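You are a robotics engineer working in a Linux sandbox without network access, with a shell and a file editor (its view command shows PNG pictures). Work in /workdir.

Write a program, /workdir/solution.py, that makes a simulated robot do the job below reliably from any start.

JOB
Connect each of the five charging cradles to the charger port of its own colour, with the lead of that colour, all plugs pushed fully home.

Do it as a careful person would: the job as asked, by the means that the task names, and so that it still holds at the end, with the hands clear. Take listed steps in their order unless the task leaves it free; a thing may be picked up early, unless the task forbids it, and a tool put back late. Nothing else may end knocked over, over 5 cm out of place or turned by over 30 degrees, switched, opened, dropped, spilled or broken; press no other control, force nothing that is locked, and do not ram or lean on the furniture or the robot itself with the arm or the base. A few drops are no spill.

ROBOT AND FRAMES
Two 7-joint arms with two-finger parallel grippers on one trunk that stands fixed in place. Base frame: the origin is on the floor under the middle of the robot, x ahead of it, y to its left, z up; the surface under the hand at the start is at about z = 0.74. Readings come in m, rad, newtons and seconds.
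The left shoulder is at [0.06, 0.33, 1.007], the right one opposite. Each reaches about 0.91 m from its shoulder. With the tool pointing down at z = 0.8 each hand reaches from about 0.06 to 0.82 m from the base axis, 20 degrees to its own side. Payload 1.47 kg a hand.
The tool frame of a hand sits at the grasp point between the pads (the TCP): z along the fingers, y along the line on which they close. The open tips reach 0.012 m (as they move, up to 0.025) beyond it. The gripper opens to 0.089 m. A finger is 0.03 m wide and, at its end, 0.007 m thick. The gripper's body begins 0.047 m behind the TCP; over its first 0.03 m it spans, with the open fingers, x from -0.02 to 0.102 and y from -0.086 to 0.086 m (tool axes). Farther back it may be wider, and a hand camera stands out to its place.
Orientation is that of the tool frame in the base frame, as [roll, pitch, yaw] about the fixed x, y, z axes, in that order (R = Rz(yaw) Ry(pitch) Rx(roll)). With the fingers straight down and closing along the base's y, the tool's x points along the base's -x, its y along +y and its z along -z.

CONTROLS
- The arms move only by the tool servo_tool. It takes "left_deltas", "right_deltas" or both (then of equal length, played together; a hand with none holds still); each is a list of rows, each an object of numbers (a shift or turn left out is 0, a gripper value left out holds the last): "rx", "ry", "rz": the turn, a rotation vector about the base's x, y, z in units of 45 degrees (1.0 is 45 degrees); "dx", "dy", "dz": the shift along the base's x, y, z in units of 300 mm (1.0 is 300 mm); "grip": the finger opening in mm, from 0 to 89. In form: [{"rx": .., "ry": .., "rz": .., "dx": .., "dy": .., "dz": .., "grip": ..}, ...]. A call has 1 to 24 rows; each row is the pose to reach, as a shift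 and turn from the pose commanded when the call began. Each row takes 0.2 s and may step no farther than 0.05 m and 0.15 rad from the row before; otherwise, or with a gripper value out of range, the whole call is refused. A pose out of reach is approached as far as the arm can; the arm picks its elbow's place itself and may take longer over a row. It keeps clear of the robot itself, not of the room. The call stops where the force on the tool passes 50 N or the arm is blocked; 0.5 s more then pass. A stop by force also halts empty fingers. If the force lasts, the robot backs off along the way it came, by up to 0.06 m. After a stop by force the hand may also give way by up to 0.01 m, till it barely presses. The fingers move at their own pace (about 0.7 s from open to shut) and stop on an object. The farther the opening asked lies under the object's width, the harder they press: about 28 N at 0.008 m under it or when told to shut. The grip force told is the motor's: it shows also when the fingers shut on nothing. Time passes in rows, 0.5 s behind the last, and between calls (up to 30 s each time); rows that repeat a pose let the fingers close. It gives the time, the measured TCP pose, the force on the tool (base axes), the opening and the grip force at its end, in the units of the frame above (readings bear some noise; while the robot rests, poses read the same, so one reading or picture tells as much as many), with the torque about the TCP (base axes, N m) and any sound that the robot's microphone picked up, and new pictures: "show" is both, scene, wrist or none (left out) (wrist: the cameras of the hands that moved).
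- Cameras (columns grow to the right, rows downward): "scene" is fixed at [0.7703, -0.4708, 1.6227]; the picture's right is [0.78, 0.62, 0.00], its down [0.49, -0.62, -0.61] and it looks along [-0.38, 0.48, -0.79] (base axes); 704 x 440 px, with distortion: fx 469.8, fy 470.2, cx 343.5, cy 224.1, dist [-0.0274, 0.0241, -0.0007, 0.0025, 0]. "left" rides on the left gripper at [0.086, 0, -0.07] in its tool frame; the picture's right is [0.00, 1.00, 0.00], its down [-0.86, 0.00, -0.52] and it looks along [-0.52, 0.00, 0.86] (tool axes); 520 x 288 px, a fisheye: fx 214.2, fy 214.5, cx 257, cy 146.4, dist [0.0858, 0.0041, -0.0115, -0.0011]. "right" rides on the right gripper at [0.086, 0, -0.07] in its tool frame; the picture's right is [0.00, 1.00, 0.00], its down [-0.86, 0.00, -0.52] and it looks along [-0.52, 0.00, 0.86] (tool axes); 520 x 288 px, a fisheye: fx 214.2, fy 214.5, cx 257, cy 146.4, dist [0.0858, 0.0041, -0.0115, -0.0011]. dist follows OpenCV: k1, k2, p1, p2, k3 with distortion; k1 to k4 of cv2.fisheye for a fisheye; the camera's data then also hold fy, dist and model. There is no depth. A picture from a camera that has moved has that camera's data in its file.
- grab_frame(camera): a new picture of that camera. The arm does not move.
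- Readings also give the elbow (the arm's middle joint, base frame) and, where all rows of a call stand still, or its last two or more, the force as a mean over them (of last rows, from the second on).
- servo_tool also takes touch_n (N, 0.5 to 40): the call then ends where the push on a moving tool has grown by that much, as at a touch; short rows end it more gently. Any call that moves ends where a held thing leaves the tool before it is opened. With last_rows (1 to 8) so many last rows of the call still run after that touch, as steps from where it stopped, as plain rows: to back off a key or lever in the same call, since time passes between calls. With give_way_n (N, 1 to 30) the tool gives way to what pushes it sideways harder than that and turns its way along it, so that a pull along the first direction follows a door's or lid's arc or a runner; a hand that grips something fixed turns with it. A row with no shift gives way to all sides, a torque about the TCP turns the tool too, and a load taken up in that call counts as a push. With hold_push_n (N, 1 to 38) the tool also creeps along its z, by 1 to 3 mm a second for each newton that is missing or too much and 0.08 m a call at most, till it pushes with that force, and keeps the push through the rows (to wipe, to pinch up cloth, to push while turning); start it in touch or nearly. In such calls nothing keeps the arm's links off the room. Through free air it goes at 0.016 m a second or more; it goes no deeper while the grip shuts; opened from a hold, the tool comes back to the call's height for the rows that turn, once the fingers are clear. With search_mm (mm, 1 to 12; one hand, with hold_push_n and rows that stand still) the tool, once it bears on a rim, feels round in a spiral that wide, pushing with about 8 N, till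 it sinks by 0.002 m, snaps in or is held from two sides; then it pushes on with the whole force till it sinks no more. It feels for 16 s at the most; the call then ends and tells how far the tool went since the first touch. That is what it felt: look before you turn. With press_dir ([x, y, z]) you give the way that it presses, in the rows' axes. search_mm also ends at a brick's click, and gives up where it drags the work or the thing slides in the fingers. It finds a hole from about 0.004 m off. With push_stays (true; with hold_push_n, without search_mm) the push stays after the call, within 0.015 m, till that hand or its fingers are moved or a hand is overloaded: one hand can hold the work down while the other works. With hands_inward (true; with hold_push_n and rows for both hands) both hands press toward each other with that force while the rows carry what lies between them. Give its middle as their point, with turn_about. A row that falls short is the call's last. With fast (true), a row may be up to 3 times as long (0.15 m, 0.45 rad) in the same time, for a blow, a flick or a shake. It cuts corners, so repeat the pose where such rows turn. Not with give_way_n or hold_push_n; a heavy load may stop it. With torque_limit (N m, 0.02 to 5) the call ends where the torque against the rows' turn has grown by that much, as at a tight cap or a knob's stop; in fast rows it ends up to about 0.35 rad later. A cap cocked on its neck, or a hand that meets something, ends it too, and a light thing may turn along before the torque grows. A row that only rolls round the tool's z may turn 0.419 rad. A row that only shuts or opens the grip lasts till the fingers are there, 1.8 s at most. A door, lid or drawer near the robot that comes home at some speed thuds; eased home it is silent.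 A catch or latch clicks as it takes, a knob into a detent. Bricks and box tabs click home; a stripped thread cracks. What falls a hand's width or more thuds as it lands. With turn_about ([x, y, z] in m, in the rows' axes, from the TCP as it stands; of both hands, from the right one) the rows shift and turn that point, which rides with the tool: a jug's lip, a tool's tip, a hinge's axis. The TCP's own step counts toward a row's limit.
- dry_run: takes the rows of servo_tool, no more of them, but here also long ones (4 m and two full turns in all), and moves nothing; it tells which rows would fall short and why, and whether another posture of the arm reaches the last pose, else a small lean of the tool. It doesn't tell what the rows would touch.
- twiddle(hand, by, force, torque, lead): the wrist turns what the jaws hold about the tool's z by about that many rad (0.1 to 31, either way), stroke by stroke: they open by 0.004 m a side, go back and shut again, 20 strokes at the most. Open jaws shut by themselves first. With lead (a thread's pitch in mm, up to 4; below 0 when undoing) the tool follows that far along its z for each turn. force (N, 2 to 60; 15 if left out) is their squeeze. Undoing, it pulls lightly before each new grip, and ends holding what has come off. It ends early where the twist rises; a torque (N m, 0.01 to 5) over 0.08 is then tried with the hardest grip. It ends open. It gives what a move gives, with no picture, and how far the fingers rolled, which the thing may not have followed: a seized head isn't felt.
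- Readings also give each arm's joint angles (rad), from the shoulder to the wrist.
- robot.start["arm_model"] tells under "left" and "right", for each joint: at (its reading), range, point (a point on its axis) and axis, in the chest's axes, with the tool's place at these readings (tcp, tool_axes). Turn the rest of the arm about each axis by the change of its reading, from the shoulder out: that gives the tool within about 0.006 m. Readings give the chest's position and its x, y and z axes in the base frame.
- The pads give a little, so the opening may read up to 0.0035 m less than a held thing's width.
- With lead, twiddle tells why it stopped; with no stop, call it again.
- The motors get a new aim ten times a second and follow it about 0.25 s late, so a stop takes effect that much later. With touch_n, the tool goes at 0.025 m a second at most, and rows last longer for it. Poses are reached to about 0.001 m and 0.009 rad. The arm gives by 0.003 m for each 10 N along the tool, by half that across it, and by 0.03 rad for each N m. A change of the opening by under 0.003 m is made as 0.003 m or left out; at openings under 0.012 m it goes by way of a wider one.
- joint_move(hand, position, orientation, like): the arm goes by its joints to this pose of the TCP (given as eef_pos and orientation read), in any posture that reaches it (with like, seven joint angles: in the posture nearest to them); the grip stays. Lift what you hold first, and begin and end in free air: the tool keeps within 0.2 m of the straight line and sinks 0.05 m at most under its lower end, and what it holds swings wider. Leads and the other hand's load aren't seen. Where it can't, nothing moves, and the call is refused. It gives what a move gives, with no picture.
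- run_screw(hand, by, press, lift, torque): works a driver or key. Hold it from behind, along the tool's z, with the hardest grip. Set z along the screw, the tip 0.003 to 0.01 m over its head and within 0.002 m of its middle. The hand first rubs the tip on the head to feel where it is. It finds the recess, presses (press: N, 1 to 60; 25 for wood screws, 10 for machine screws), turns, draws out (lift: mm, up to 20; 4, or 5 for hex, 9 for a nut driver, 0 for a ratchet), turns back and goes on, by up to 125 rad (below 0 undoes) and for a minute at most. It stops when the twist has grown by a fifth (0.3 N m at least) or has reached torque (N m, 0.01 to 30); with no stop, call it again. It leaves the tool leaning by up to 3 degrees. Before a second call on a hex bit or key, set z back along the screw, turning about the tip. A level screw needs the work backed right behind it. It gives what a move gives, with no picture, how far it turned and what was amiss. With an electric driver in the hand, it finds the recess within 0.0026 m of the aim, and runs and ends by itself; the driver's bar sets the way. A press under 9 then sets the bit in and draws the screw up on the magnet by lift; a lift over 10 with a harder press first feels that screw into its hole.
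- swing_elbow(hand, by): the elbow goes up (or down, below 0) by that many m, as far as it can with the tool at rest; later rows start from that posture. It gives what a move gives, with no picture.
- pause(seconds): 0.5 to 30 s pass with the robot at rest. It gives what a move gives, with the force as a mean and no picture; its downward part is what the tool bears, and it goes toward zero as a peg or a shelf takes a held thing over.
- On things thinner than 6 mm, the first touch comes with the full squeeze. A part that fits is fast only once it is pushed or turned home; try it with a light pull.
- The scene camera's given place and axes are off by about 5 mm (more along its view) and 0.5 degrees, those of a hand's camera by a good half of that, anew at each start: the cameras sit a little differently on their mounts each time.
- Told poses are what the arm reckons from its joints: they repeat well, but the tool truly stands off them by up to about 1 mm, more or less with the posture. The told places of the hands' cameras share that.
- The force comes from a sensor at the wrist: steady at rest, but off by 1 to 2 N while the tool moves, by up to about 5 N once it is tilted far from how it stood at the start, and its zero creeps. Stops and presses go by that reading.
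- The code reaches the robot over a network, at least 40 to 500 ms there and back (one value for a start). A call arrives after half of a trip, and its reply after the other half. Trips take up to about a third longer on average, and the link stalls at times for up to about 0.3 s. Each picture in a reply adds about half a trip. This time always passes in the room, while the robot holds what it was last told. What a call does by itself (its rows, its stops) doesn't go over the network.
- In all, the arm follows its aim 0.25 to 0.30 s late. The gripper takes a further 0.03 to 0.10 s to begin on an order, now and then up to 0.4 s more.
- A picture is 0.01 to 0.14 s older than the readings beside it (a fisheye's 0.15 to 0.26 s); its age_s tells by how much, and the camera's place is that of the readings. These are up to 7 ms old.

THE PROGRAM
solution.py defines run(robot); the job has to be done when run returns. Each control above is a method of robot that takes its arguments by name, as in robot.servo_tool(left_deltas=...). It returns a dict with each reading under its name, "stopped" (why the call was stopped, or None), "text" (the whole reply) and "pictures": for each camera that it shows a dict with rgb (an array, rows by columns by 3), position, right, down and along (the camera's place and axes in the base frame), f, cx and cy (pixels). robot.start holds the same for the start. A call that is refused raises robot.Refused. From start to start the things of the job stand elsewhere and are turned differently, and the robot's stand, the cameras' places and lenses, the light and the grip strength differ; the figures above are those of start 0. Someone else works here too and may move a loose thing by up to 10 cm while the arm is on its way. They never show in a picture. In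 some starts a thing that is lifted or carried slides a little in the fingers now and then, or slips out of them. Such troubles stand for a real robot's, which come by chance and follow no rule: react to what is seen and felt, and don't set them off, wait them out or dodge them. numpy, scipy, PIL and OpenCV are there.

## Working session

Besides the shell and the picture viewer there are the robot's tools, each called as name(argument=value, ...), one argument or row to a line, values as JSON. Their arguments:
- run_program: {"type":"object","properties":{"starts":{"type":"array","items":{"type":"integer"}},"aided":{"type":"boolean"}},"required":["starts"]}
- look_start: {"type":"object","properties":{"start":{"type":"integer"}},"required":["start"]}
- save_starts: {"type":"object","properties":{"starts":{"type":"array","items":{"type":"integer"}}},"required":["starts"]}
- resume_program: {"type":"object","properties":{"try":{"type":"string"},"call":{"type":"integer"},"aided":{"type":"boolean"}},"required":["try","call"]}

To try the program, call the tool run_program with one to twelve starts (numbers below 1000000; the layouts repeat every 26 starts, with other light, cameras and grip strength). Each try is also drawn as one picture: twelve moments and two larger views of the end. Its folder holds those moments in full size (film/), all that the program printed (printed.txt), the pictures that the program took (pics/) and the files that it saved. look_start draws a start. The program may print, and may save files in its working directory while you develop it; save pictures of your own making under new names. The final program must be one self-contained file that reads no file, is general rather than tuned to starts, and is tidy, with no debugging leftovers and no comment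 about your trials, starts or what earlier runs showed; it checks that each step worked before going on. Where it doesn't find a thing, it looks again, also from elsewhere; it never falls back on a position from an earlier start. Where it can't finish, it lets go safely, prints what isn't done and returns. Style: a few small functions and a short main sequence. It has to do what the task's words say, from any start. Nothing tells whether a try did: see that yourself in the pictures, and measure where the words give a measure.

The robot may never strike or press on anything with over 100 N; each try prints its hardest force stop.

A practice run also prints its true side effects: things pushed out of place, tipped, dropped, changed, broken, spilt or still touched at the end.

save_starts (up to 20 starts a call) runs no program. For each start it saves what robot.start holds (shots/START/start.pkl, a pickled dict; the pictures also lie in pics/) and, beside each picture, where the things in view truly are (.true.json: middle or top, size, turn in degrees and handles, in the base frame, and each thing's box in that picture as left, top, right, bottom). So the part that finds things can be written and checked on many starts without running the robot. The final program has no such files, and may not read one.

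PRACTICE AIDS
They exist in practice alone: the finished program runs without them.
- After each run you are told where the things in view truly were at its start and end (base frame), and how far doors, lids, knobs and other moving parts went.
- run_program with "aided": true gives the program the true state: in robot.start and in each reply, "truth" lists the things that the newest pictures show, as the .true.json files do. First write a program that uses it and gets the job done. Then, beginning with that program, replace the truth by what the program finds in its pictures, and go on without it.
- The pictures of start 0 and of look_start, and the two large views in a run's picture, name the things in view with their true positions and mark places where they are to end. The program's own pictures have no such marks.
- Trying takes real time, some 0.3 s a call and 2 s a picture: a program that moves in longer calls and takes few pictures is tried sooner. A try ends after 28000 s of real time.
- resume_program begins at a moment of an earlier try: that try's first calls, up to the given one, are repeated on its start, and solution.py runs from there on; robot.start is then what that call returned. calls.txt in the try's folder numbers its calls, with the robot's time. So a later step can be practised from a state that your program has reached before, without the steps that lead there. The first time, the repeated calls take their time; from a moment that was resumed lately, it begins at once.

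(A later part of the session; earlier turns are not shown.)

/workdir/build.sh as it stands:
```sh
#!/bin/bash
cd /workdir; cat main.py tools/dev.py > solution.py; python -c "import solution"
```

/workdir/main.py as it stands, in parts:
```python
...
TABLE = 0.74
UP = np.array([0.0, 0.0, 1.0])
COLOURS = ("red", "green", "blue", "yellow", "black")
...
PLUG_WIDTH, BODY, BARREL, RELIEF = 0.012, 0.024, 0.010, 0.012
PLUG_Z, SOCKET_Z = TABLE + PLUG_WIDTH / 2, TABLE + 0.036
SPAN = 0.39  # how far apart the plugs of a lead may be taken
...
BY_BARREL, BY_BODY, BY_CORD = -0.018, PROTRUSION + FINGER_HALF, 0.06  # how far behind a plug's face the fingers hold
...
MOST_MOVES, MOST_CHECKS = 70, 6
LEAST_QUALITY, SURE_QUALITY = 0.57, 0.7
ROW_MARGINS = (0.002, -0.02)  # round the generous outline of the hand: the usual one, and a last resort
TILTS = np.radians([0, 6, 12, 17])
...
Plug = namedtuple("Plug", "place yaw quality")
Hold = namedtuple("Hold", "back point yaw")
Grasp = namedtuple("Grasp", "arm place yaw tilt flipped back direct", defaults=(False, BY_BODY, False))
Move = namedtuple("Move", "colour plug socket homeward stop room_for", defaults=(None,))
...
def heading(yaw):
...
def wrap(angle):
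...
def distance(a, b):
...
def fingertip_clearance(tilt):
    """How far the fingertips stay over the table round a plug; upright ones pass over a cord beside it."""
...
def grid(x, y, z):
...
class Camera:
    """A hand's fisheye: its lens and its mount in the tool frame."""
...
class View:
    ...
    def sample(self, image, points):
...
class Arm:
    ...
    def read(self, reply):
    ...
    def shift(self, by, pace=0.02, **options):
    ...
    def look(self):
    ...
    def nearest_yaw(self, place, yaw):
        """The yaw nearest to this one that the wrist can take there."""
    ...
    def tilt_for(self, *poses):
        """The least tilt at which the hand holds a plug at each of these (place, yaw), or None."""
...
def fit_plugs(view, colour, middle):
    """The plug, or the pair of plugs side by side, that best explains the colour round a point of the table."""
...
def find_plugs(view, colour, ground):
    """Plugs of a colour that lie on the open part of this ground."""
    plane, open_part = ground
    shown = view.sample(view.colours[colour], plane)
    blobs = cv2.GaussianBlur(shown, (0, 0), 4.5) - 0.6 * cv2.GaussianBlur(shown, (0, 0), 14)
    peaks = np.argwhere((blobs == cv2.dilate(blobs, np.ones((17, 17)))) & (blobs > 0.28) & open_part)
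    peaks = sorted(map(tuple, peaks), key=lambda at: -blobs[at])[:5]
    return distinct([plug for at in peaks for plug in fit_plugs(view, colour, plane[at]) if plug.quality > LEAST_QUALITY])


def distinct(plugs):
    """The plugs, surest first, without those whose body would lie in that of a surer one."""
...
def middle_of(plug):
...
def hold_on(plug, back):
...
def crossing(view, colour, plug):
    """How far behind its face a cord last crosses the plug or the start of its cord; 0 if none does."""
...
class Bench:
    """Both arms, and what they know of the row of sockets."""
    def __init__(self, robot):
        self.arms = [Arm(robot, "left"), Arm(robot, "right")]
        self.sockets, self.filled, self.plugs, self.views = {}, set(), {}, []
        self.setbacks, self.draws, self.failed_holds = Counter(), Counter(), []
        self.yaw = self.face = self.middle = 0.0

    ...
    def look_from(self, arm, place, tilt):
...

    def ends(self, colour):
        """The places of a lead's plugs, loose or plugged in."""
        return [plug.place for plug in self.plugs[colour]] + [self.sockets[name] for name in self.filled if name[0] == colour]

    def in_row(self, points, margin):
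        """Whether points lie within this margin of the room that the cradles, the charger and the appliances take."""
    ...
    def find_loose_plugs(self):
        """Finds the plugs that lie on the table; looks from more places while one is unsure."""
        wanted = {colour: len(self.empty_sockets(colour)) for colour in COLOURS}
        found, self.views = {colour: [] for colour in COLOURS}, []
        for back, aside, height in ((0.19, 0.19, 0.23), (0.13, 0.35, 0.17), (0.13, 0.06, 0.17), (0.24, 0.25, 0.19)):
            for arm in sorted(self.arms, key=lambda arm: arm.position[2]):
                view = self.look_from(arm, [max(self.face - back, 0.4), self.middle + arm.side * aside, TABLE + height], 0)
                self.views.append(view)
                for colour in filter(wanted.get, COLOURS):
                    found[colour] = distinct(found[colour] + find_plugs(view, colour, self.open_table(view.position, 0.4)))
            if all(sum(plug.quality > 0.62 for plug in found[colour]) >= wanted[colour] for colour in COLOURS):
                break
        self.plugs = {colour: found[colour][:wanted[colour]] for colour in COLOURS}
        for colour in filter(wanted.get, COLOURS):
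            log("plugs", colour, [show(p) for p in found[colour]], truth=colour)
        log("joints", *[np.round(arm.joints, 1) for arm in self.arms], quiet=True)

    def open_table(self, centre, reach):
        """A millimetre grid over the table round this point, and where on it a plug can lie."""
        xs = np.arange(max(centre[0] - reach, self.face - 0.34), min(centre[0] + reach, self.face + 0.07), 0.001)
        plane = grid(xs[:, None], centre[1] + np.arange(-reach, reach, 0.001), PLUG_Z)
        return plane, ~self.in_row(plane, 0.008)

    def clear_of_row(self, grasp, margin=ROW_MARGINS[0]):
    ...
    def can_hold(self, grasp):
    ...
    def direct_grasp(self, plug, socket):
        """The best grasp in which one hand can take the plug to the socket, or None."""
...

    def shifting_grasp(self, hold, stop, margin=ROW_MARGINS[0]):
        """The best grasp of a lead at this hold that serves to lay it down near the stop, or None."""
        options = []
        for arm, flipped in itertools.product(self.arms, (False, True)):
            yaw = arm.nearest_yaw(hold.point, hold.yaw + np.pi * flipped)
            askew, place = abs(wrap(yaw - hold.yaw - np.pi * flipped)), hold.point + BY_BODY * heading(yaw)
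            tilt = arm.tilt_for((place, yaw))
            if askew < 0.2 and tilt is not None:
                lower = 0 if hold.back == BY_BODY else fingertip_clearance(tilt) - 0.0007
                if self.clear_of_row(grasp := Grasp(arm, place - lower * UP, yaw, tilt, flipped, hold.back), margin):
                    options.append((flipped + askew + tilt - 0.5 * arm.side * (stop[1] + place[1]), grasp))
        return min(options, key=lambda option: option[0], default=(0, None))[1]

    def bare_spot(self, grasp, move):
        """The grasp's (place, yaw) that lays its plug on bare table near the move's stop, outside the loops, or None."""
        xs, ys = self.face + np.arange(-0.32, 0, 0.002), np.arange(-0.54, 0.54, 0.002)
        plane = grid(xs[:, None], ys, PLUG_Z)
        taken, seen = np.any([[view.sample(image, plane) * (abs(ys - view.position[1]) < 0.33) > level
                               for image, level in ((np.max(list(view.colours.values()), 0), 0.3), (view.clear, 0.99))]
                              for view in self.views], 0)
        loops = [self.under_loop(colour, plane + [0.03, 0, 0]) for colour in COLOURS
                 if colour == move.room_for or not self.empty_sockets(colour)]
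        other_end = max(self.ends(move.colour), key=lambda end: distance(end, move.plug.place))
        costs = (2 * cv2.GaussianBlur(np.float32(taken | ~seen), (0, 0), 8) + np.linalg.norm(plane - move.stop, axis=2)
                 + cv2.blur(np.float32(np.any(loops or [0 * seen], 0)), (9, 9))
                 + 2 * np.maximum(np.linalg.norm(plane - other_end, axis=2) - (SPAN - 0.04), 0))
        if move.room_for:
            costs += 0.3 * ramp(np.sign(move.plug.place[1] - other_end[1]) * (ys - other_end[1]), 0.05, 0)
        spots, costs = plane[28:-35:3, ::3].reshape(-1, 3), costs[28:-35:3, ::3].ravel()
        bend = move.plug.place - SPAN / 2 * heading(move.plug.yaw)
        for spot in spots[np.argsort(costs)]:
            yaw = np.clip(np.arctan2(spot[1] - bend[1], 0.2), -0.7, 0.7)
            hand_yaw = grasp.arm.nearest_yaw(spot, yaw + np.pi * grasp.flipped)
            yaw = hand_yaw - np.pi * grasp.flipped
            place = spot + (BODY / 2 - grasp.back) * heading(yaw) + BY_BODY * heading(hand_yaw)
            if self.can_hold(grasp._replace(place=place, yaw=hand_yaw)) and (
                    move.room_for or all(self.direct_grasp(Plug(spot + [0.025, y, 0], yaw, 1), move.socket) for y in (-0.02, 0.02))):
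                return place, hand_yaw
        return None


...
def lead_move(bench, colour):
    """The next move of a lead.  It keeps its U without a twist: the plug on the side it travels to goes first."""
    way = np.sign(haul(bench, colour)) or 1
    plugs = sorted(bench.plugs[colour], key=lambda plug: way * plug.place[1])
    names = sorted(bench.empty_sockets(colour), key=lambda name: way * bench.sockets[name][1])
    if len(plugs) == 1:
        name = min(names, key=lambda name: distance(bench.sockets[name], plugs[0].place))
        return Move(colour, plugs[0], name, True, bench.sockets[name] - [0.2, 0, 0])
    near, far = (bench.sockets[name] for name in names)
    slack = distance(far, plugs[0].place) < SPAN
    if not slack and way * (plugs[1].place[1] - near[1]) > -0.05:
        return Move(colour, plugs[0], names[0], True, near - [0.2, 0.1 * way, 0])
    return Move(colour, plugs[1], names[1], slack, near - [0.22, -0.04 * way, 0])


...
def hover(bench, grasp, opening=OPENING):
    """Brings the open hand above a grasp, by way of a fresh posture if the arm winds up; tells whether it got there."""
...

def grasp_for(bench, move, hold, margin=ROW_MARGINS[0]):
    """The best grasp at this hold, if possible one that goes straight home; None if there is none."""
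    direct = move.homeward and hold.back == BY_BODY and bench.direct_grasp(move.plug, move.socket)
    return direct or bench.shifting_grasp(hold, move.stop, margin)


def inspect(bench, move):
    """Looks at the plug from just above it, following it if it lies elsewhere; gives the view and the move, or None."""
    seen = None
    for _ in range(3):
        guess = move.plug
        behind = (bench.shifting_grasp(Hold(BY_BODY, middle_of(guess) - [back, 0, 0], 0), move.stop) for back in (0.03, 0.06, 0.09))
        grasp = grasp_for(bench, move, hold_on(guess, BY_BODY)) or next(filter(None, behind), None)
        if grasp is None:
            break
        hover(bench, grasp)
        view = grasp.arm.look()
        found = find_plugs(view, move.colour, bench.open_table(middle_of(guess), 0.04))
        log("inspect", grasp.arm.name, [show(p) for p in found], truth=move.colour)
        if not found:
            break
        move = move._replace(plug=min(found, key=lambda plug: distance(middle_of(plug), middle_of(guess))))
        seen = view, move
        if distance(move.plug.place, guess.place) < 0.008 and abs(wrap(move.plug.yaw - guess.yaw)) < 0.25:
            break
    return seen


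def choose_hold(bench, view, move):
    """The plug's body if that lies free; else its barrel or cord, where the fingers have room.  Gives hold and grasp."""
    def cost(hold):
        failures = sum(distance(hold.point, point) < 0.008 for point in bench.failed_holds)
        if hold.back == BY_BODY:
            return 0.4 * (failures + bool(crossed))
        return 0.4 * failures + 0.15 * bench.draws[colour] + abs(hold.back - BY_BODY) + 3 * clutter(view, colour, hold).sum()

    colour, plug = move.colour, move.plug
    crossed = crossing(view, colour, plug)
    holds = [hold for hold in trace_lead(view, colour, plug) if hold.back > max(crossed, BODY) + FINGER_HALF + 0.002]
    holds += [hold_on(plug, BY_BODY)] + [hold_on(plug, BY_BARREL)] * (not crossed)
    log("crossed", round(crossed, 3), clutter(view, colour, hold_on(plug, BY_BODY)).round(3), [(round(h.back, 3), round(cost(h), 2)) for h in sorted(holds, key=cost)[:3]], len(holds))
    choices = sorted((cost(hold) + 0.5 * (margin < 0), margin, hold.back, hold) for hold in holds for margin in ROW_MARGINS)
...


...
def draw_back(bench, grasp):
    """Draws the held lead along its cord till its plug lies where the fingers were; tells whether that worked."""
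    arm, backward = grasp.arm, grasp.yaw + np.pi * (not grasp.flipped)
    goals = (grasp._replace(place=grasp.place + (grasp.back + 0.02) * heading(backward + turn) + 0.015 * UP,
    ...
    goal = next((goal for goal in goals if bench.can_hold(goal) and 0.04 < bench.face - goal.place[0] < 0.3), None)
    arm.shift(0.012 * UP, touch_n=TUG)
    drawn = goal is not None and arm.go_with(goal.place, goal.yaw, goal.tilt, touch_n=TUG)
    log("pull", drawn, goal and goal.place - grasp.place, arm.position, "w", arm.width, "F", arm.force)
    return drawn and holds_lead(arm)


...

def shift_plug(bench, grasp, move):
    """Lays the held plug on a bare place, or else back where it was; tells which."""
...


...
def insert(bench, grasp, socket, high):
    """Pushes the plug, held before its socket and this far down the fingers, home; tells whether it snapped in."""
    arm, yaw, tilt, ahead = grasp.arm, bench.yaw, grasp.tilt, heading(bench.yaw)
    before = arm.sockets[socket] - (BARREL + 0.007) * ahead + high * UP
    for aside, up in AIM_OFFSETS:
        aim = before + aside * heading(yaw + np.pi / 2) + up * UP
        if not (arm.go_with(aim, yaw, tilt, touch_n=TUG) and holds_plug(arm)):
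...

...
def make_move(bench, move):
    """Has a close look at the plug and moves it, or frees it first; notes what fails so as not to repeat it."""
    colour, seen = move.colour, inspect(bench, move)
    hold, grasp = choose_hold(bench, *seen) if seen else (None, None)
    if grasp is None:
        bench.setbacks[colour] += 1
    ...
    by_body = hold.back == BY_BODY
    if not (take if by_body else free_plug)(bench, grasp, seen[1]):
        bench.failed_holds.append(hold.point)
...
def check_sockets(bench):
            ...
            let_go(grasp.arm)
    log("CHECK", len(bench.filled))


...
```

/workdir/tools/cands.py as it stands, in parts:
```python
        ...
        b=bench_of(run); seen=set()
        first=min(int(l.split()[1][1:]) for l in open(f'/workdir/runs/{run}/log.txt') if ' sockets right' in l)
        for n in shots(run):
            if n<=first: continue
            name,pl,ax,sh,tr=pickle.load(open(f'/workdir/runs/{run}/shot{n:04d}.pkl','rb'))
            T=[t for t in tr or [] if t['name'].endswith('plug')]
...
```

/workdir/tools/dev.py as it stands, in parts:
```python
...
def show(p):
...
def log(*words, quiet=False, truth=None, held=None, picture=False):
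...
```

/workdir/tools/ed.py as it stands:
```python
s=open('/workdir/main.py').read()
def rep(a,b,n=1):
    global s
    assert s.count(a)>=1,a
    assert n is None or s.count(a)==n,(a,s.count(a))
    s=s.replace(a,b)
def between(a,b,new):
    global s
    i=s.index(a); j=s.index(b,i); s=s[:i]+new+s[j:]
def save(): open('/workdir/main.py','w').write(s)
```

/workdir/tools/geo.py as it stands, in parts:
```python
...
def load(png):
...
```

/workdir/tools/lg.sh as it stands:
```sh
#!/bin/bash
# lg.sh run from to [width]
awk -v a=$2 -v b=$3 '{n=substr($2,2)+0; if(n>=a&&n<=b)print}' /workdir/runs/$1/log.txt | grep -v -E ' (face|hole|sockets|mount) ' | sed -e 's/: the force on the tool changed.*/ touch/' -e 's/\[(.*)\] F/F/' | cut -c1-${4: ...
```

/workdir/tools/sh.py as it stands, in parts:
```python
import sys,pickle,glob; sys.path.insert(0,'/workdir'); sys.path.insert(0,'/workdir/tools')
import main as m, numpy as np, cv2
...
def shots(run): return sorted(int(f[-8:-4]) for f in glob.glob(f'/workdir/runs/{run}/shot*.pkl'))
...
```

View /workdir/v/a.png

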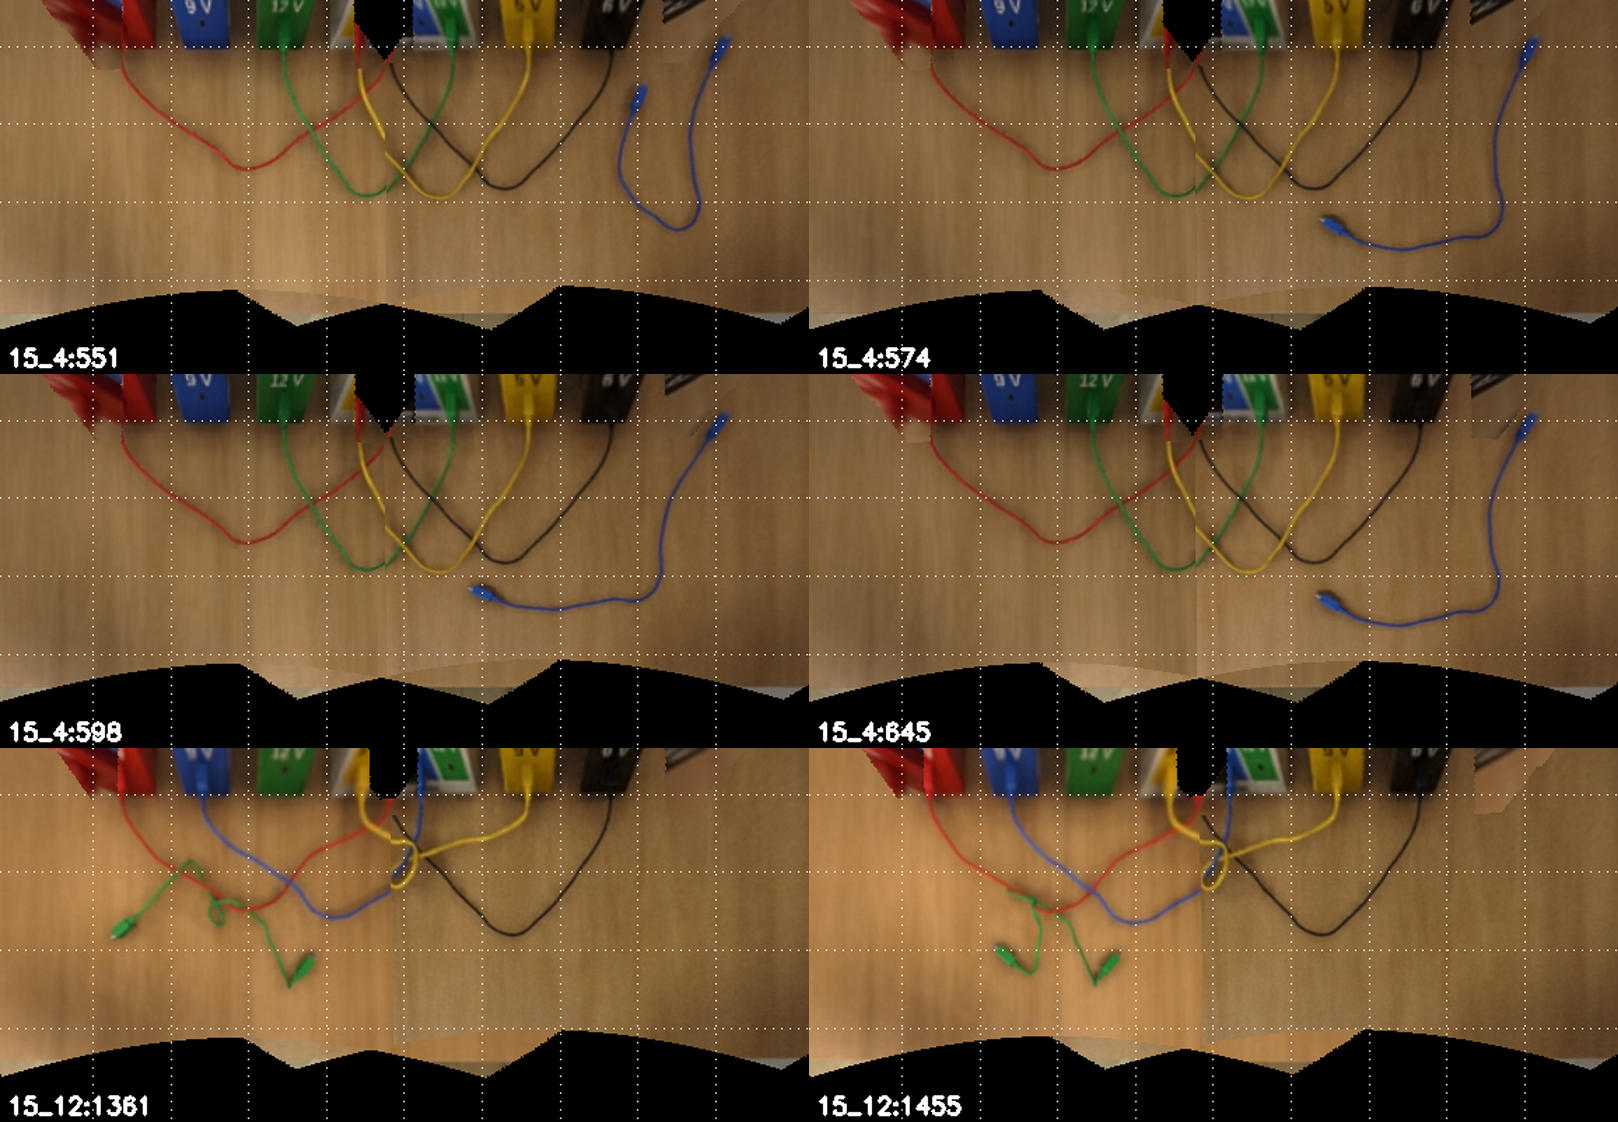

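```bash
cd /workdir && cat > /tmp/e3.py <<'EOF'
import sys; sys.path.insert(0,'/workdir/tools')
from ed import *
rep('LEAST_QUALITY, SURE_QUALITY = 0.57, 0.7\n','FAINT, LIKELY, SURE = 0.35, 0.58, 0.7  # qualities of the sighting of a plug\n')
rep('''for plug in fit_plugs(view, colour, plane[at]) if plug.quality > LEAST_QUALITY])
''','''for plug in fit_plugs(view, colour, plane[at]) if plug.quality > FAINT])


def stray_end(view, colour, line, outward):
    """Stands in for a plug out of sight: the place where a cord of this colour best crosses a line of points."""
    yaws, steps = outward + np.arange(-8, 9) * 0.15, np.arange(0, 0.03, 0.002)[:, None]
    scores = np.array([view.sample(view.colours[colour], line[:, None] - 0.004 * UP - steps * heading(yaw)).mean(1) for yaw in yaws])
    turn, at = np.unravel_index(scores.argmax(), scores.shape)
    return Plug(line[at], wrap(yaws[turn]), 0.68 * scores.max())
''')
rep('''        self.setbacks, self.draws, self.failed_holds = Counter(), Counter(), []
''','''        self.setbacks, self.draws, self.failed_holds, self.misses = Counter(), Counter(), [], []
        self.checked = False
''')
rep('''    def ends(self, colour):
        """The places of a lead's plugs, loose or plugged in."""
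        return [plug.place for plug in self.plugs[colour]] + [self.sockets[name] for name in self.filled if name[0] == colour]
''','''    def seated(self, colour):
        return [self.sockets[name] for name in self.filled if name[0] == colour]

    def ends(self, colour):
        """The places of a lead's plugs, loose or plugged in."""
        return [plug.place for plug in self.plugs[colour]] + self.seated(colour)
''')
rep('''                view = self.look_from(arm, [max(self.face - back, 0.4), self.middle + arm.side * aside, TABLE + height], 0)
                self.views.append(view)
                for colour in filter(wanted.get, COLOURS):
                    found[colour] = distinct(found[colour] + find_plugs(view, colour, self.open_table(view.position, 0.4)))
            if all(sum(plug.quality > 0.62 for''','''                self.views.append(self.look_from(arm, [max(self.face - back, 0.4), self.middle + arm.side * aside, TABLE + height], 0))
                for colour in filter(wanted.get, COLOURS):
                    found[colour] = distinct(found[colour] + self.sightings(self.views[-1], colour))
            if all(sum(plug.quality > SURE for''')
rep('''    def open_table(self, centre, reach):''','''    def sightings(self, view, colour):
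        """The likely plugs in a view; once the sockets are checked, also faint ones and cords that leave the open table."""
        plugs = find_plugs(view, colour, self.open_table(view.position, 0.4))
        ys = view.position[1] + np.arange(-0.3, 0.3, 0.001)
        for back, outward in ((0.315, np.pi), (0.02, 0.0)) if self.checked else ():
            line = [point for point in grid(self.face - back, ys, PLUG_Z) if all(distance(point, end) > 0.08 for end in self.seated(colour))]
            plugs.append(stray_end(view, colour, np.array(line), outward))
        plugs = [plug._replace(quality=plug.quality - 0.2 * sum(name == colour and distance(place, plug.place) < 0.03 for name, place in self.misses))
                 for plug in plugs if plug.quality > FAINT and all(distance(plug.place, end) < SPAN + 0.08 for end in self.seated(colour))]
        return [plug for plug in plugs if self.checked or plug.quality > LIKELY]

    def open_table(self, centre, reach):''')
rep('return plane, ~self.in_row(plane, 0.008)','return plane, ~self.in_row(plane, 0.008) & (abs(plane[..., 1] - self.middle) < 0.6)')
rep('np.arange(-0.32, 0, 0.002), np.arange(-0.54, 0.54, 0.002)','np.arange(-0.32, 0, 0.002), self.middle + np.arange(-0.54, 0.54, 0.002)')
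between('    def shifting_grasp(','    def bare_spot(','''    def shifting_grasps(self, hold, stop, margin=ROW_MARGINS[0]):
        """The grasps of a lead at this hold, first those that serve best to lay it down near the stop."""
        options = []
        for arm, flipped in itertools.product(self.arms, (False, True)):
            yaw = arm.nearest_yaw(hold.point, hold.yaw + np.pi * flipped)
            askew, place = abs(wrap(yaw - hold.yaw - np.pi * flipped)), hold.point + BY_BODY * heading(yaw)
            tilt = arm.tilt_for((place, yaw))
            if askew < 0.2 and tilt is not None:
                lower = 0 if hold.back == BY_BODY else fingertip_clearance(tilt) - 0.0007
                if self.clear_of_row(grasp := Grasp(arm, place - lower * UP, yaw, tilt, flipped, hold.back), margin):
                    options.append((flipped + askew + tilt - 0.5 * arm.side * (stop[1] + place[1]), grasp))
        return [grasp for _, grasp in sorted(options, key=lambda option: option[0])]

    def drawn_back(self, grasp):
        """The grasp moved along the held cord till its plug lies where the fingers were, or None."""
        backward = grasp.yaw + np.pi * (not grasp.flipped)
        goals = (grasp._replace(place=grasp.place + (grasp.back + 0.02) * heading(backward + turn) + 0.015 * UP,
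                                yaw=grasp.arm.nearest_yaw(grasp.place, grasp.yaw + turn / 2))
                 for turn in sorted(np.arange(-5, 6) * 0.3, key=abs))
        return next((goal for goal in goals if self.can_hold(goal) and 0.04 < self.face - goal.place[0] < 0.3), None)

''')
between('    if not slack and way *','    return Move(colour, plugs[1], names[1]','''    if not slack and (way * (plugs[1].place[1] - near[1]) > -0.05 or distance(plugs[0].place, plugs[1].place) > 0.28):
        return Move(colour, plugs[0], names[0], distance(near, plugs[1].place) < SPAN, near - [0.2, 0.1 * way, 0])
''')
between('def grasp_for(','def choose_hold(','''def grasp_for(bench, move, hold, margin=ROW_MARGINS[0]):
    """The best grasp at this hold, if possible one that goes straight home; None if there is none."""
    direct = move.homeward and hold.back == BY_BODY and bench.direct_grasp(move.plug, move.socket)
    return direct or next((grasp for grasp in bench.shifting_grasps(hold, move.stop, margin)
                           if hold.back <= BY_BODY or bench.drawn_back(grasp)), None)


def inspect(bench, move):
    """Looks at the plug from just above it, following it if it lies elsewhere.

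    Gives the view, if any, and the move with the plug as seen there; one that does not show has quality 0.
    """
    seen = None, move._replace(plug=move.plug._replace(quality=0))
    for _ in range(3):
        guess = move.plug
        behind = (grasp for back in (0.03, 0.06, 0.09)
                  for grasp in bench.shifting_grasps(Hold(BY_BODY, middle_of(guess) - [back, 0, 0], 0), move.stop))
        grasp = grasp_for(bench, move, hold_on(guess, BY_BODY)) or next(behind, None)
        if grasp is None:
            break
        hover(bench, grasp)
        view = grasp.arm.look()
        found = [plug for plug in find_plugs(view, move.colour, bench.open_table(middle_of(guess), 0.04)) if plug.quality > LIKELY]
        log("inspect", grasp.arm.name, [show(p) for p in found], truth=move.colour)
        if not found:
            return seen[0] or view, seen[1]
        move = move._replace(plug=min(found, key=lambda plug: distance(middle_of(plug), middle_of(guess)) - 0.1 * plug.quality))
        seen = view, move
        if distance(move.plug.place, guess.place) < 0.008 and abs(wrap(move.plug.yaw - guess.yaw)) < 0.25:
            break
    return seen


''')
rep('''    crossed = crossing(view, colour, plug)
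''','''    crossed = crossing(view, colour, plug) if plug.quality else BY_CORD
''')
rep('holds += [hold_on(plug, BY_BODY)] + [hold_on','holds += [hold_on(plug, BY_BODY)] * bool(plug.quality) + [hold_on')
between('    arm, backward = grasp.arm','    arm.shift(0.012 * UP','    arm, goal = grasp.arm, bench.drawn_back(grasp)\n')
rep('drawn = goal is not None and arm.go_with','drawn = arm.go_with')
rep('''    colour, seen = move.colour, inspect(bench, move)
    hold, grasp = choose_hold(bench, *seen) if seen else (None, None)
''','''    colour, (view, move) = move.colour, inspect(bench, move)
    if not move.plug.quality:
        bench.misses.append((colour, move.plug.place))
    hold, grasp = choose_hold(bench, view, move) if view and (move.plug.quality or bench.checked) else (None, None)
''')
rep('(bench, grasp, seen[1]):','(bench, grasp, move):')
rep('''    before = arm.sockets[socket] - (BARREL + 0.007) * ahead + high * UP
''','''    before = arm.sockets[socket] - (BARREL + 0.007) * ahead + high * UP
    bench.checked = False
''')
rep('''    log("CHECK", len(bench.filled))
''','''    bench.checked = True
    log("CHECK", len(bench.filled))
''')
save()
EOF
python /tmp/e3.py && cat >> tools/dev.py <<'EOF'


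RESUME = None
#RESUME#
if RESUME:
    def _survey(self):
        for arm in self.arms:
            arm.camera.place, arm.camera.axes = map(np.array, RESUME["mounts"][arm.name])
            arm.sockets = {k: np.array(v) for k, v in RESUME["sockets"][arm.name].items()}
            self.sockets.update(arm.sockets)
        self.face, self.middle, _ = np.median(list(self.sockets.values()), 0)
        self.filled = set(RESUME["filled"])
    Bench.survey, Bench.measure_sockets = _survey, lambda self, arm: None
EOF
cat > tools/resume.py <<'EOF'
import sys; sys.path.insert(0,'/workdir/tools')
from sh import *
# resume.py 015_start16 call : builds solution.py with the bench's state at that call
run,call=sys.argv[1],int(sys.argv[2]); R=dict(mounts={},sockets={},filled=set()); aim=None
for n in shots(run):
    name,pl,ax,*_=pickle.load(open(f'/workdir/runs/{run}/shot{n:04d}.pkl','rb')); R['mounts'][name]=(pl.tolist(),ax.tolist())
for l in open(f'/workdir/runs/{run}/log.txt'):
    w=l.split()
    if len(w)<4 or not w[1].startswith('#') or int(w[1][1:])>call: continue
    if w[2]=='sockets': R['sockets'][w[3]]=eval(l[l.index('{'):l.rindex('}')+1])
    if w[2]=='aim': aim=eval(w[3]+w[4])
    if w[2]=='push' and w[3]=='True': R['filled'].add(aim)
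print(R['filled'])
open('/workdir/solution.py','w').write(open('/workdir/main.py').read()+open('/workdir/tools/dev.py').read().replace('#RESUME#','RESUME = '+repr(R)))
EOF
python tools/resume.py 015_start16 1335; python -c "import solution"; sed -n '1325,1342p' runs/015_start16/calls.txt | cut -c1-150; tools/lg.sh 015_start16 1289 1345 220 | grep -v joints | tail -8
```

```text
{('blue', 'port'), ('red', 'cradle'), ('blue', 'cradle'), ('yellow', 'port'), ('green', 'cradle'), ('yellow', 'cradle'), ('black', 'cradle'), ('red', 'port')}
1325 2234.7 s grab_frame
1326 2238.9 s servo_tool
1327 2240.1 s pause
1328 2240.1 s grab_frame
1329 2244.0 s servo_tool
1330 2245.2 s pause
1331 2245.2 s grab_frame
1332 2248.8 s servo_tool
1333 2251.6 s servo_tool
1334 2252.7 s pause
1335 2252.8 s grab_frame
1336 2256.7 s servo_tool
1337 2257.8 s pause
1338 2257.8 s grab_frame
1339 2261.2 s servo_tool
1340 2262.3 s pause
1341 2262.4 s grab_frame
1342 2266.1 s servo_tool
2207.7 #1303 carry True [0.5875 0.203  0.8452] w 0.012 F [1.6 0.  0.1] | INHAND [0.6 0.1 0.1] dyaw 1 tilt 88 [0.608  0.2032 0.822 ]
2211.9 #1306 aim ('blue', 'cradle') 0 0 | INHAND [0.5 0.7 0.3] dyaw 1 tilt 88 [0.646  0.2052 0.776 ]
2218.6 #1312 push True 9.3 F [-11.8   1.9   3.1] end [0.6418 0.2043 0.7999]
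2262.3 #1341 plugs green [] | TRUE (0.2917 -0.1084 0.724 -119d t48) (0.6370 0.1100 0.776 -180d t90)
2262.3 #1341 plugs black ['(0.4185 0.6049 7d q0.97)', '(0.4462 -0.1036 -113d q0.88)'] | TRUE (0.4611 -0.0868 0.746 39d t90) (0.6630 -0.3050 0.776 0d t90)
2262.3 #1341 effort {'black': 13.8}
2262.3 #1341 MOVE black port (0.4185 0.6049 7d q0.97) [ 0.467 -0.05   0.776] True None
2267.2 #1344 inspect left [] | TRUE (0.4611 -0.0868 0.746 39d t90) (0.6630 -0.3050 0.776 0d t90)
```

resume_program(
  try="015_start16",
  call=1341,
  aided=true,
)

```text
start 16: the program ran to its end; ended at 2262 s after 0 calls; force stops 0; side effects: none; picture: runs/016_start16/film.png
truly, at the start (base frame, m): red lead middle [0.452, 0.176, 0.742]; red plug middle [0.571, 0.135, 0.746], turned -120.0 degrees; red plug middle [0.547, 0.093, 0.746], turned -120.0 degrees; blue lead middle [0.385, -0.229, 0.742]; blue plug middle [0.501, -0.276, 0.746], turned -123.0 degrees; blue plug middle [0.475, -0.317, 0.746], turned -123.0 degrees; green lead middle [0.444, -0.068, 0.744]; green plug middle [0.54, 0.01, 0.746], turned -66.0 degrees; green plug middle [0.565, -0.032, 0.746], turned -62.0 degrees; yellow lead middle [0.443, 0.28, 0.742]; yellow plug middle [0.561, 0.322, 0.746], turned -82.0 degrees; yellow plug middle [0.568, 0.274, 0.746], turned -82.0 degrees; black lead middle [0.427, -0.098, 0.743]; black plug middle [0.548, -0.127, 0.746], turned -114.0 degrees; black plug middle [0.529, -0.171, 0.746], turned -110.0 degrees; honey stirrer middle [0.756, -0.305, 0.831], turned -90.0 degrees
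truly, at the end (base frame, m): red lead middle [0.562, 0.143, 0.757]; red plug middle [0.65, 0.3, 0.776], turned -90.0 degrees; red plug middle [0.65, -0.014, 0.776], turned -90.0 degrees; blue lead middle [0.553, 0.058, 0.763]; blue plug middle [0.65, 0.205, 0.777], turned -90.0 degrees; blue plug middle [0.65, -0.086, 0.776], turned -90.0 degrees; green lead middle [0.477, -0.002, 0.755]; green plug middle [0.298, -0.097, 0.724], turned 151.0 degrees; green plug middle [0.65, 0.11, 0.776], turned 90.0 degrees; yellow lead middle [0.542, -0.093, 0.757]; yellow plug middle [0.65, 0.022, 0.776], turned -90.0 degrees; yellow plug middle [0.65, -0.21, 0.776], turned -90.0 degrees; black lead middle [0.545, -0.151, 0.769]; black plug middle [0.451, -0.095, 0.746], turned -51.0 degrees; black plug middle [0.65, -0.305, 0.776], turned -90.0 degrees; nutmeg grinder middle [0.756, 0.205, 0.818], turned -90.0 degrees
Traceback (most recent call last):
  File "solution.py", line 1118, in run
    _run(spy)
    ~~~~^^^^^
  File "solution.py", line 1029, in run
    bench = Bench(robot)
  File "solution.py", line 527, in __init__
    self.arms = [Arm(robot, "left"), Arm(robot, "right")]
                 ~~~^^^^^^^^^^^^^^^
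  File "solution.py", line 242, in __init__
    self.camera = Camera(robot.start["pictures"][name], self.position, self.rotation)
                         ~~~~~~~~~~~~~~~~~~~~~~~^^^^^^
KeyError: 'left'

clock 0 wall 1065 calls 0
```

```bash
cd /workdir && python - <<'EOF'
s=open('tools/dev.py').read()
s=s.replace('''if RESUME:
''','''if RESUME:
    _camera_init = Camera.__init__
    def _arm_init(self, robot, name, init=Arm.__init__):
        lens = dict(RESUME["lenses"][name], rgb=np.zeros((288, 520, 3)), position=np.zeros(3), right=[1, 0, 0], down=[0, 1, 0], along=[0, 0, 1])
        robot.start = dict(robot.start, pictures={name: lens})
        init(self, robot, name)
    Arm.__init__ = _arm_init
''')
open('tools/dev.py','w').write(s)
s=open('tools/resume.py').read()
s=s.replace("print(R['filled'])","st=pickle.load(open(f'/workdir/runs/{run}/start.pkl','rb'))\nR['lenses']={h:{k:np.array(st['pictures'][h][k]).tolist() for k in ('f','fy','cx','cy','dist')} for h in ('left','right')}\nprint(R['filled'])")
open('tools/resume.py','w').write(s)
EOF
python tools/resume.py 015_start16 1335; python -c "import solution"; grep -c 'def sightings' main.py
```

```text
{('green', 'cradle'), ('blue', 'cradle'), ('blue', 'port'), ('black', 'cradle'), ('yellow', 'cradle'), ('yellow', 'port'), ('red', 'cradle'), ('red', 'port')}
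1
```

resume_program(
  try="015_start16",
  call=1341,
  aided=true,
)

```text
start 16: the program ran to its end; ended at 2972 s after 543 calls; force stops 0; side effects: none; picture: runs/017_start16/film.png
truly, at the start (base frame, m): red lead middle [0.452, 0.176, 0.742]; red plug middle [0.571, 0.135, 0.746], turned -120.0 degrees; red plug middle [0.547, 0.093, 0.746], turned -120.0 degrees; blue lead middle [0.385, -0.229, 0.742]; blue plug middle [0.501, -0.276, 0.746], turned -123.0 degrees; blue plug middle [0.475, -0.317, 0.746], turned -123.0 degrees; green lead middle [0.444, -0.068, 0.744]; green plug middle [0.54, 0.01, 0.746], turned -66.0 degrees; green plug middle [0.565, -0.032, 0.746], turned -62.0 degrees; yellow lead middle [0.443, 0.28, 0.742]; yellow plug middle [0.561, 0.322, 0.746], turned -82.0 degrees; yellow plug middle [0.568, 0.274, 0.746], turned -82.0 degrees; black lead middle [0.427, -0.098, 0.743]; black plug middle [0.548, -0.127, 0.746], turned -114.0 degrees; black plug middle [0.529, -0.171, 0.746], turned -110.0 degrees; honey stirrer middle [0.756, -0.305, 0.831], turned -90.0 degrees
truly, at the end (base frame, m): red lead middle [0.562, 0.143, 0.756]; red plug middle [0.65, 0.3, 0.776], turned -90.0 degrees; red plug middle [0.65, -0.014, 0.776], turned -90.0 degrees; blue lead middle [0.555, 0.059, 0.756]; blue plug middle [0.65, 0.205, 0.776], turned -90.0 degrees; blue plug middle [0.65, -0.086, 0.776], turned -90.0 degrees; green lead middle [0.589, -0.046, 0.768]; green plug middle [0.65, -0.122, 0.776], turned -90.0 degrees; green plug middle [0.65, 0.11, 0.776], turned 90.0 degrees; yellow lead middle [0.543, -0.093, 0.753]; yellow plug middle [0.65, 0.022, 0.776], turned -90.0 degrees; yellow plug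 middle [0.65, -0.21, 0.776], turned -90.0 degrees; black lead middle [0.592, -0.144, 0.763]; black plug middle [0.65, -0.05, 0.776], turned 172.0 degrees; black plug middle [0.65, -0.305, 0.776], turned -90.0 degrees; milk whisk middle [0.756, 0.3, 0.828], turned -90.0 degrees
clock 2972 wall 415 calls 543
```

```bash
cd /workdir && python tools/res.py 017; tools/lg.sh 017_start16 0 600 200 | grep -E 'MOVE|inspect|pull|plugs|crossed|heard|STOP' | head -40
```

```text
017_16 ok |  kP25:S.[7](w0).......=9 gP250:i0h90(w3)!dL gP292:L gP317:(w17) gP337:h-18(w5)L gP361:S..........=10
2308.2 #25 plugs green [] | TRUE (0.2917 -0.1084 0.724 -119d t48) (0.6370 0.1100 0.776 -180d t90)
2308.2 #25 plugs black ['(0.4459 -0.1043 -114d q0.94)', '(0.4508 -0.1125 -116d q0.85)'] | TRUE (0.4611 -0.0868 0.746 39d t90) (0.6630 -0.3050 0.776 0d t90)
2308.2 #25 MOVE black port (0.4459 -0.1043 -114d q0.94) [ 0.462 -0.05   0.776] True None
2314.7 #28 inspect right ['(0.4476 -0.1043 -111d q0.85)'] | TRUE (0.4611 -0.0868 0.746 39d t90) (0.6630 -0.3050 0.776 0d t90)
2314.7 #28 crossed 0 [0.003 0.226] [(0.02, 0.0), (-0.018, 0.08), (0.136, 0.12)] 66
2385.7 #81 plugs green [] | TRUE (0.2834 -0.0914 0.733 -165d t67) (0.6370 0.1100 0.776 -180d t90)
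2585.2 #250 plugs green ['(0.3473 -0.0801 -171d q0.44)'] | TRUE (0.2835 -0.0916 0.733 -164d t67) (0.6370 0.1100 0.776 -180d t90)
2585.2 #250 MOVE green port (0.3473 -0.0801 -171d q0.44) [ 0.462 -0.122  0.776] True None
2589.7 #254 inspect right [] | TRUE (0.2835 -0.0916 0.733 -164d t67) (0.6370 0.1100 0.776 -180d t90)
2589.7 #254 crossed 0.06 [0. 0.] [(0.09, 0.15), (0.086, 0.15), (0.088, 0.15)] 46
2600.7 #263   STOP stopped in row 1 (right hand) touch
2600.7 #263 pull False [0.10945046 0.01098168 0.015     ] [ 0.4506 -0.0612  0.7776] w 0.0028 F [-0.6  0.1  0.1]
2637.0 #292 plugs green ['(0.3023 -0.0600 -175d q0.98)', '(0.3473 -0.0485 -171d q0.38)', '(0.3473 -0.0574 -171d q0.28)'] | TRUE (0.3023 -0.0627 0.746 -168d t81) (0.6370 0.1098 0.776 -179d t90)
2637.0 #292 MOVE green port (0.3023 -0.0600 -175d q0.98) [ 0.462 -0.122  0.776] True None
2641.3 #296 inspect right ['(0.3039 -0.0616 -169d q0.97)'] | TRUE (0.3023 -0.0627 0.746 -168d t81) (0.6370 0.1098 0.776 -179d t90)
2641.3 #296 crossed 0 [0. 0.] [(0.02, 0.0), (0.042, 0.19), (0.044, 0.2)] 66
2664.5 #308   STOP stopped in row 15 (right hand) touch
2678.8 #317 plugs green ['(0.4166 -0.1315 85d q0.95)'] | TRUE (0.4184 -0.1261 0.748 84d t90) (0.6370 0.1100 0.776 -180d t90)
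2678.8 #317 MOVE green port (0.4166 -0.1315 85d q0.95) [ 0.462 -0.122  0.776] True None
2686.0 #321 inspect left ['(0.4170 -0.1238 85d q0.83)'] | TRUE (0.4184 -0.1261 0.748 84d t90) (0.6370 0.1100 0.776 -180d t90)
2686.0 #321 crossed 0 [0.157 0.   ] [(0.02, 0.0), (-0.018, 0.04), (0.05, 0.47)] 7
2709.4 #337 plugs green ['(0.4184 -0.1278 88d q0.95)'] | TRUE (0.4171 -0.1270 0.748 85d t90) (0.6370 0.1100 0.776 -180d t90)
2709.4 #337 MOVE green port (0.4184 -0.1278 88d q0.95) [ 0.462 -0.122  0.776] True None
2716.8 #341 inspect left ['(0.4170 -0.1242 85d q0.84)'] | TRUE (0.4171 -0.1270 0.748 85d t90) (0.6370 0.1100 0.776 -180d t90)
2716.8 #341 crossed 0 [0.179 0.   ] [(-0.018, 0.04), (0.02, 0.4), (0.05, 0.52)] 7
2747.1 #361 plugs green ['(0.4231 -0.0672 44d q0.95)'] | TRUE (0.4215 -0.0671 0.748 43d t90) (0.6370 0.1100 0.776 -180d t90)
2747.1 #361 MOVE green port (0.4231 -0.0672 44d q0.95) [ 0.462 -0.122  0.776] True None
2751.6 #365 inspect right ['(0.4220 -0.0658 45d q0.90)'] | TRUE (0.4215 -0.0671 0.748 43d t90) (0.6370 0.1100 0.776 -180d t90)
2751.6 #365 crossed 0 [0.013 0.   ] [(0.02, 0.0), (0.09, 0.22), (-0.018, 0.22)] 66
```

```bash
cd /workdir && ./build.sh && grep -n '^RESUME\|#RESUME#' solution.py
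```

```text
1125:RESUME = None
1126:#RESUME#
```

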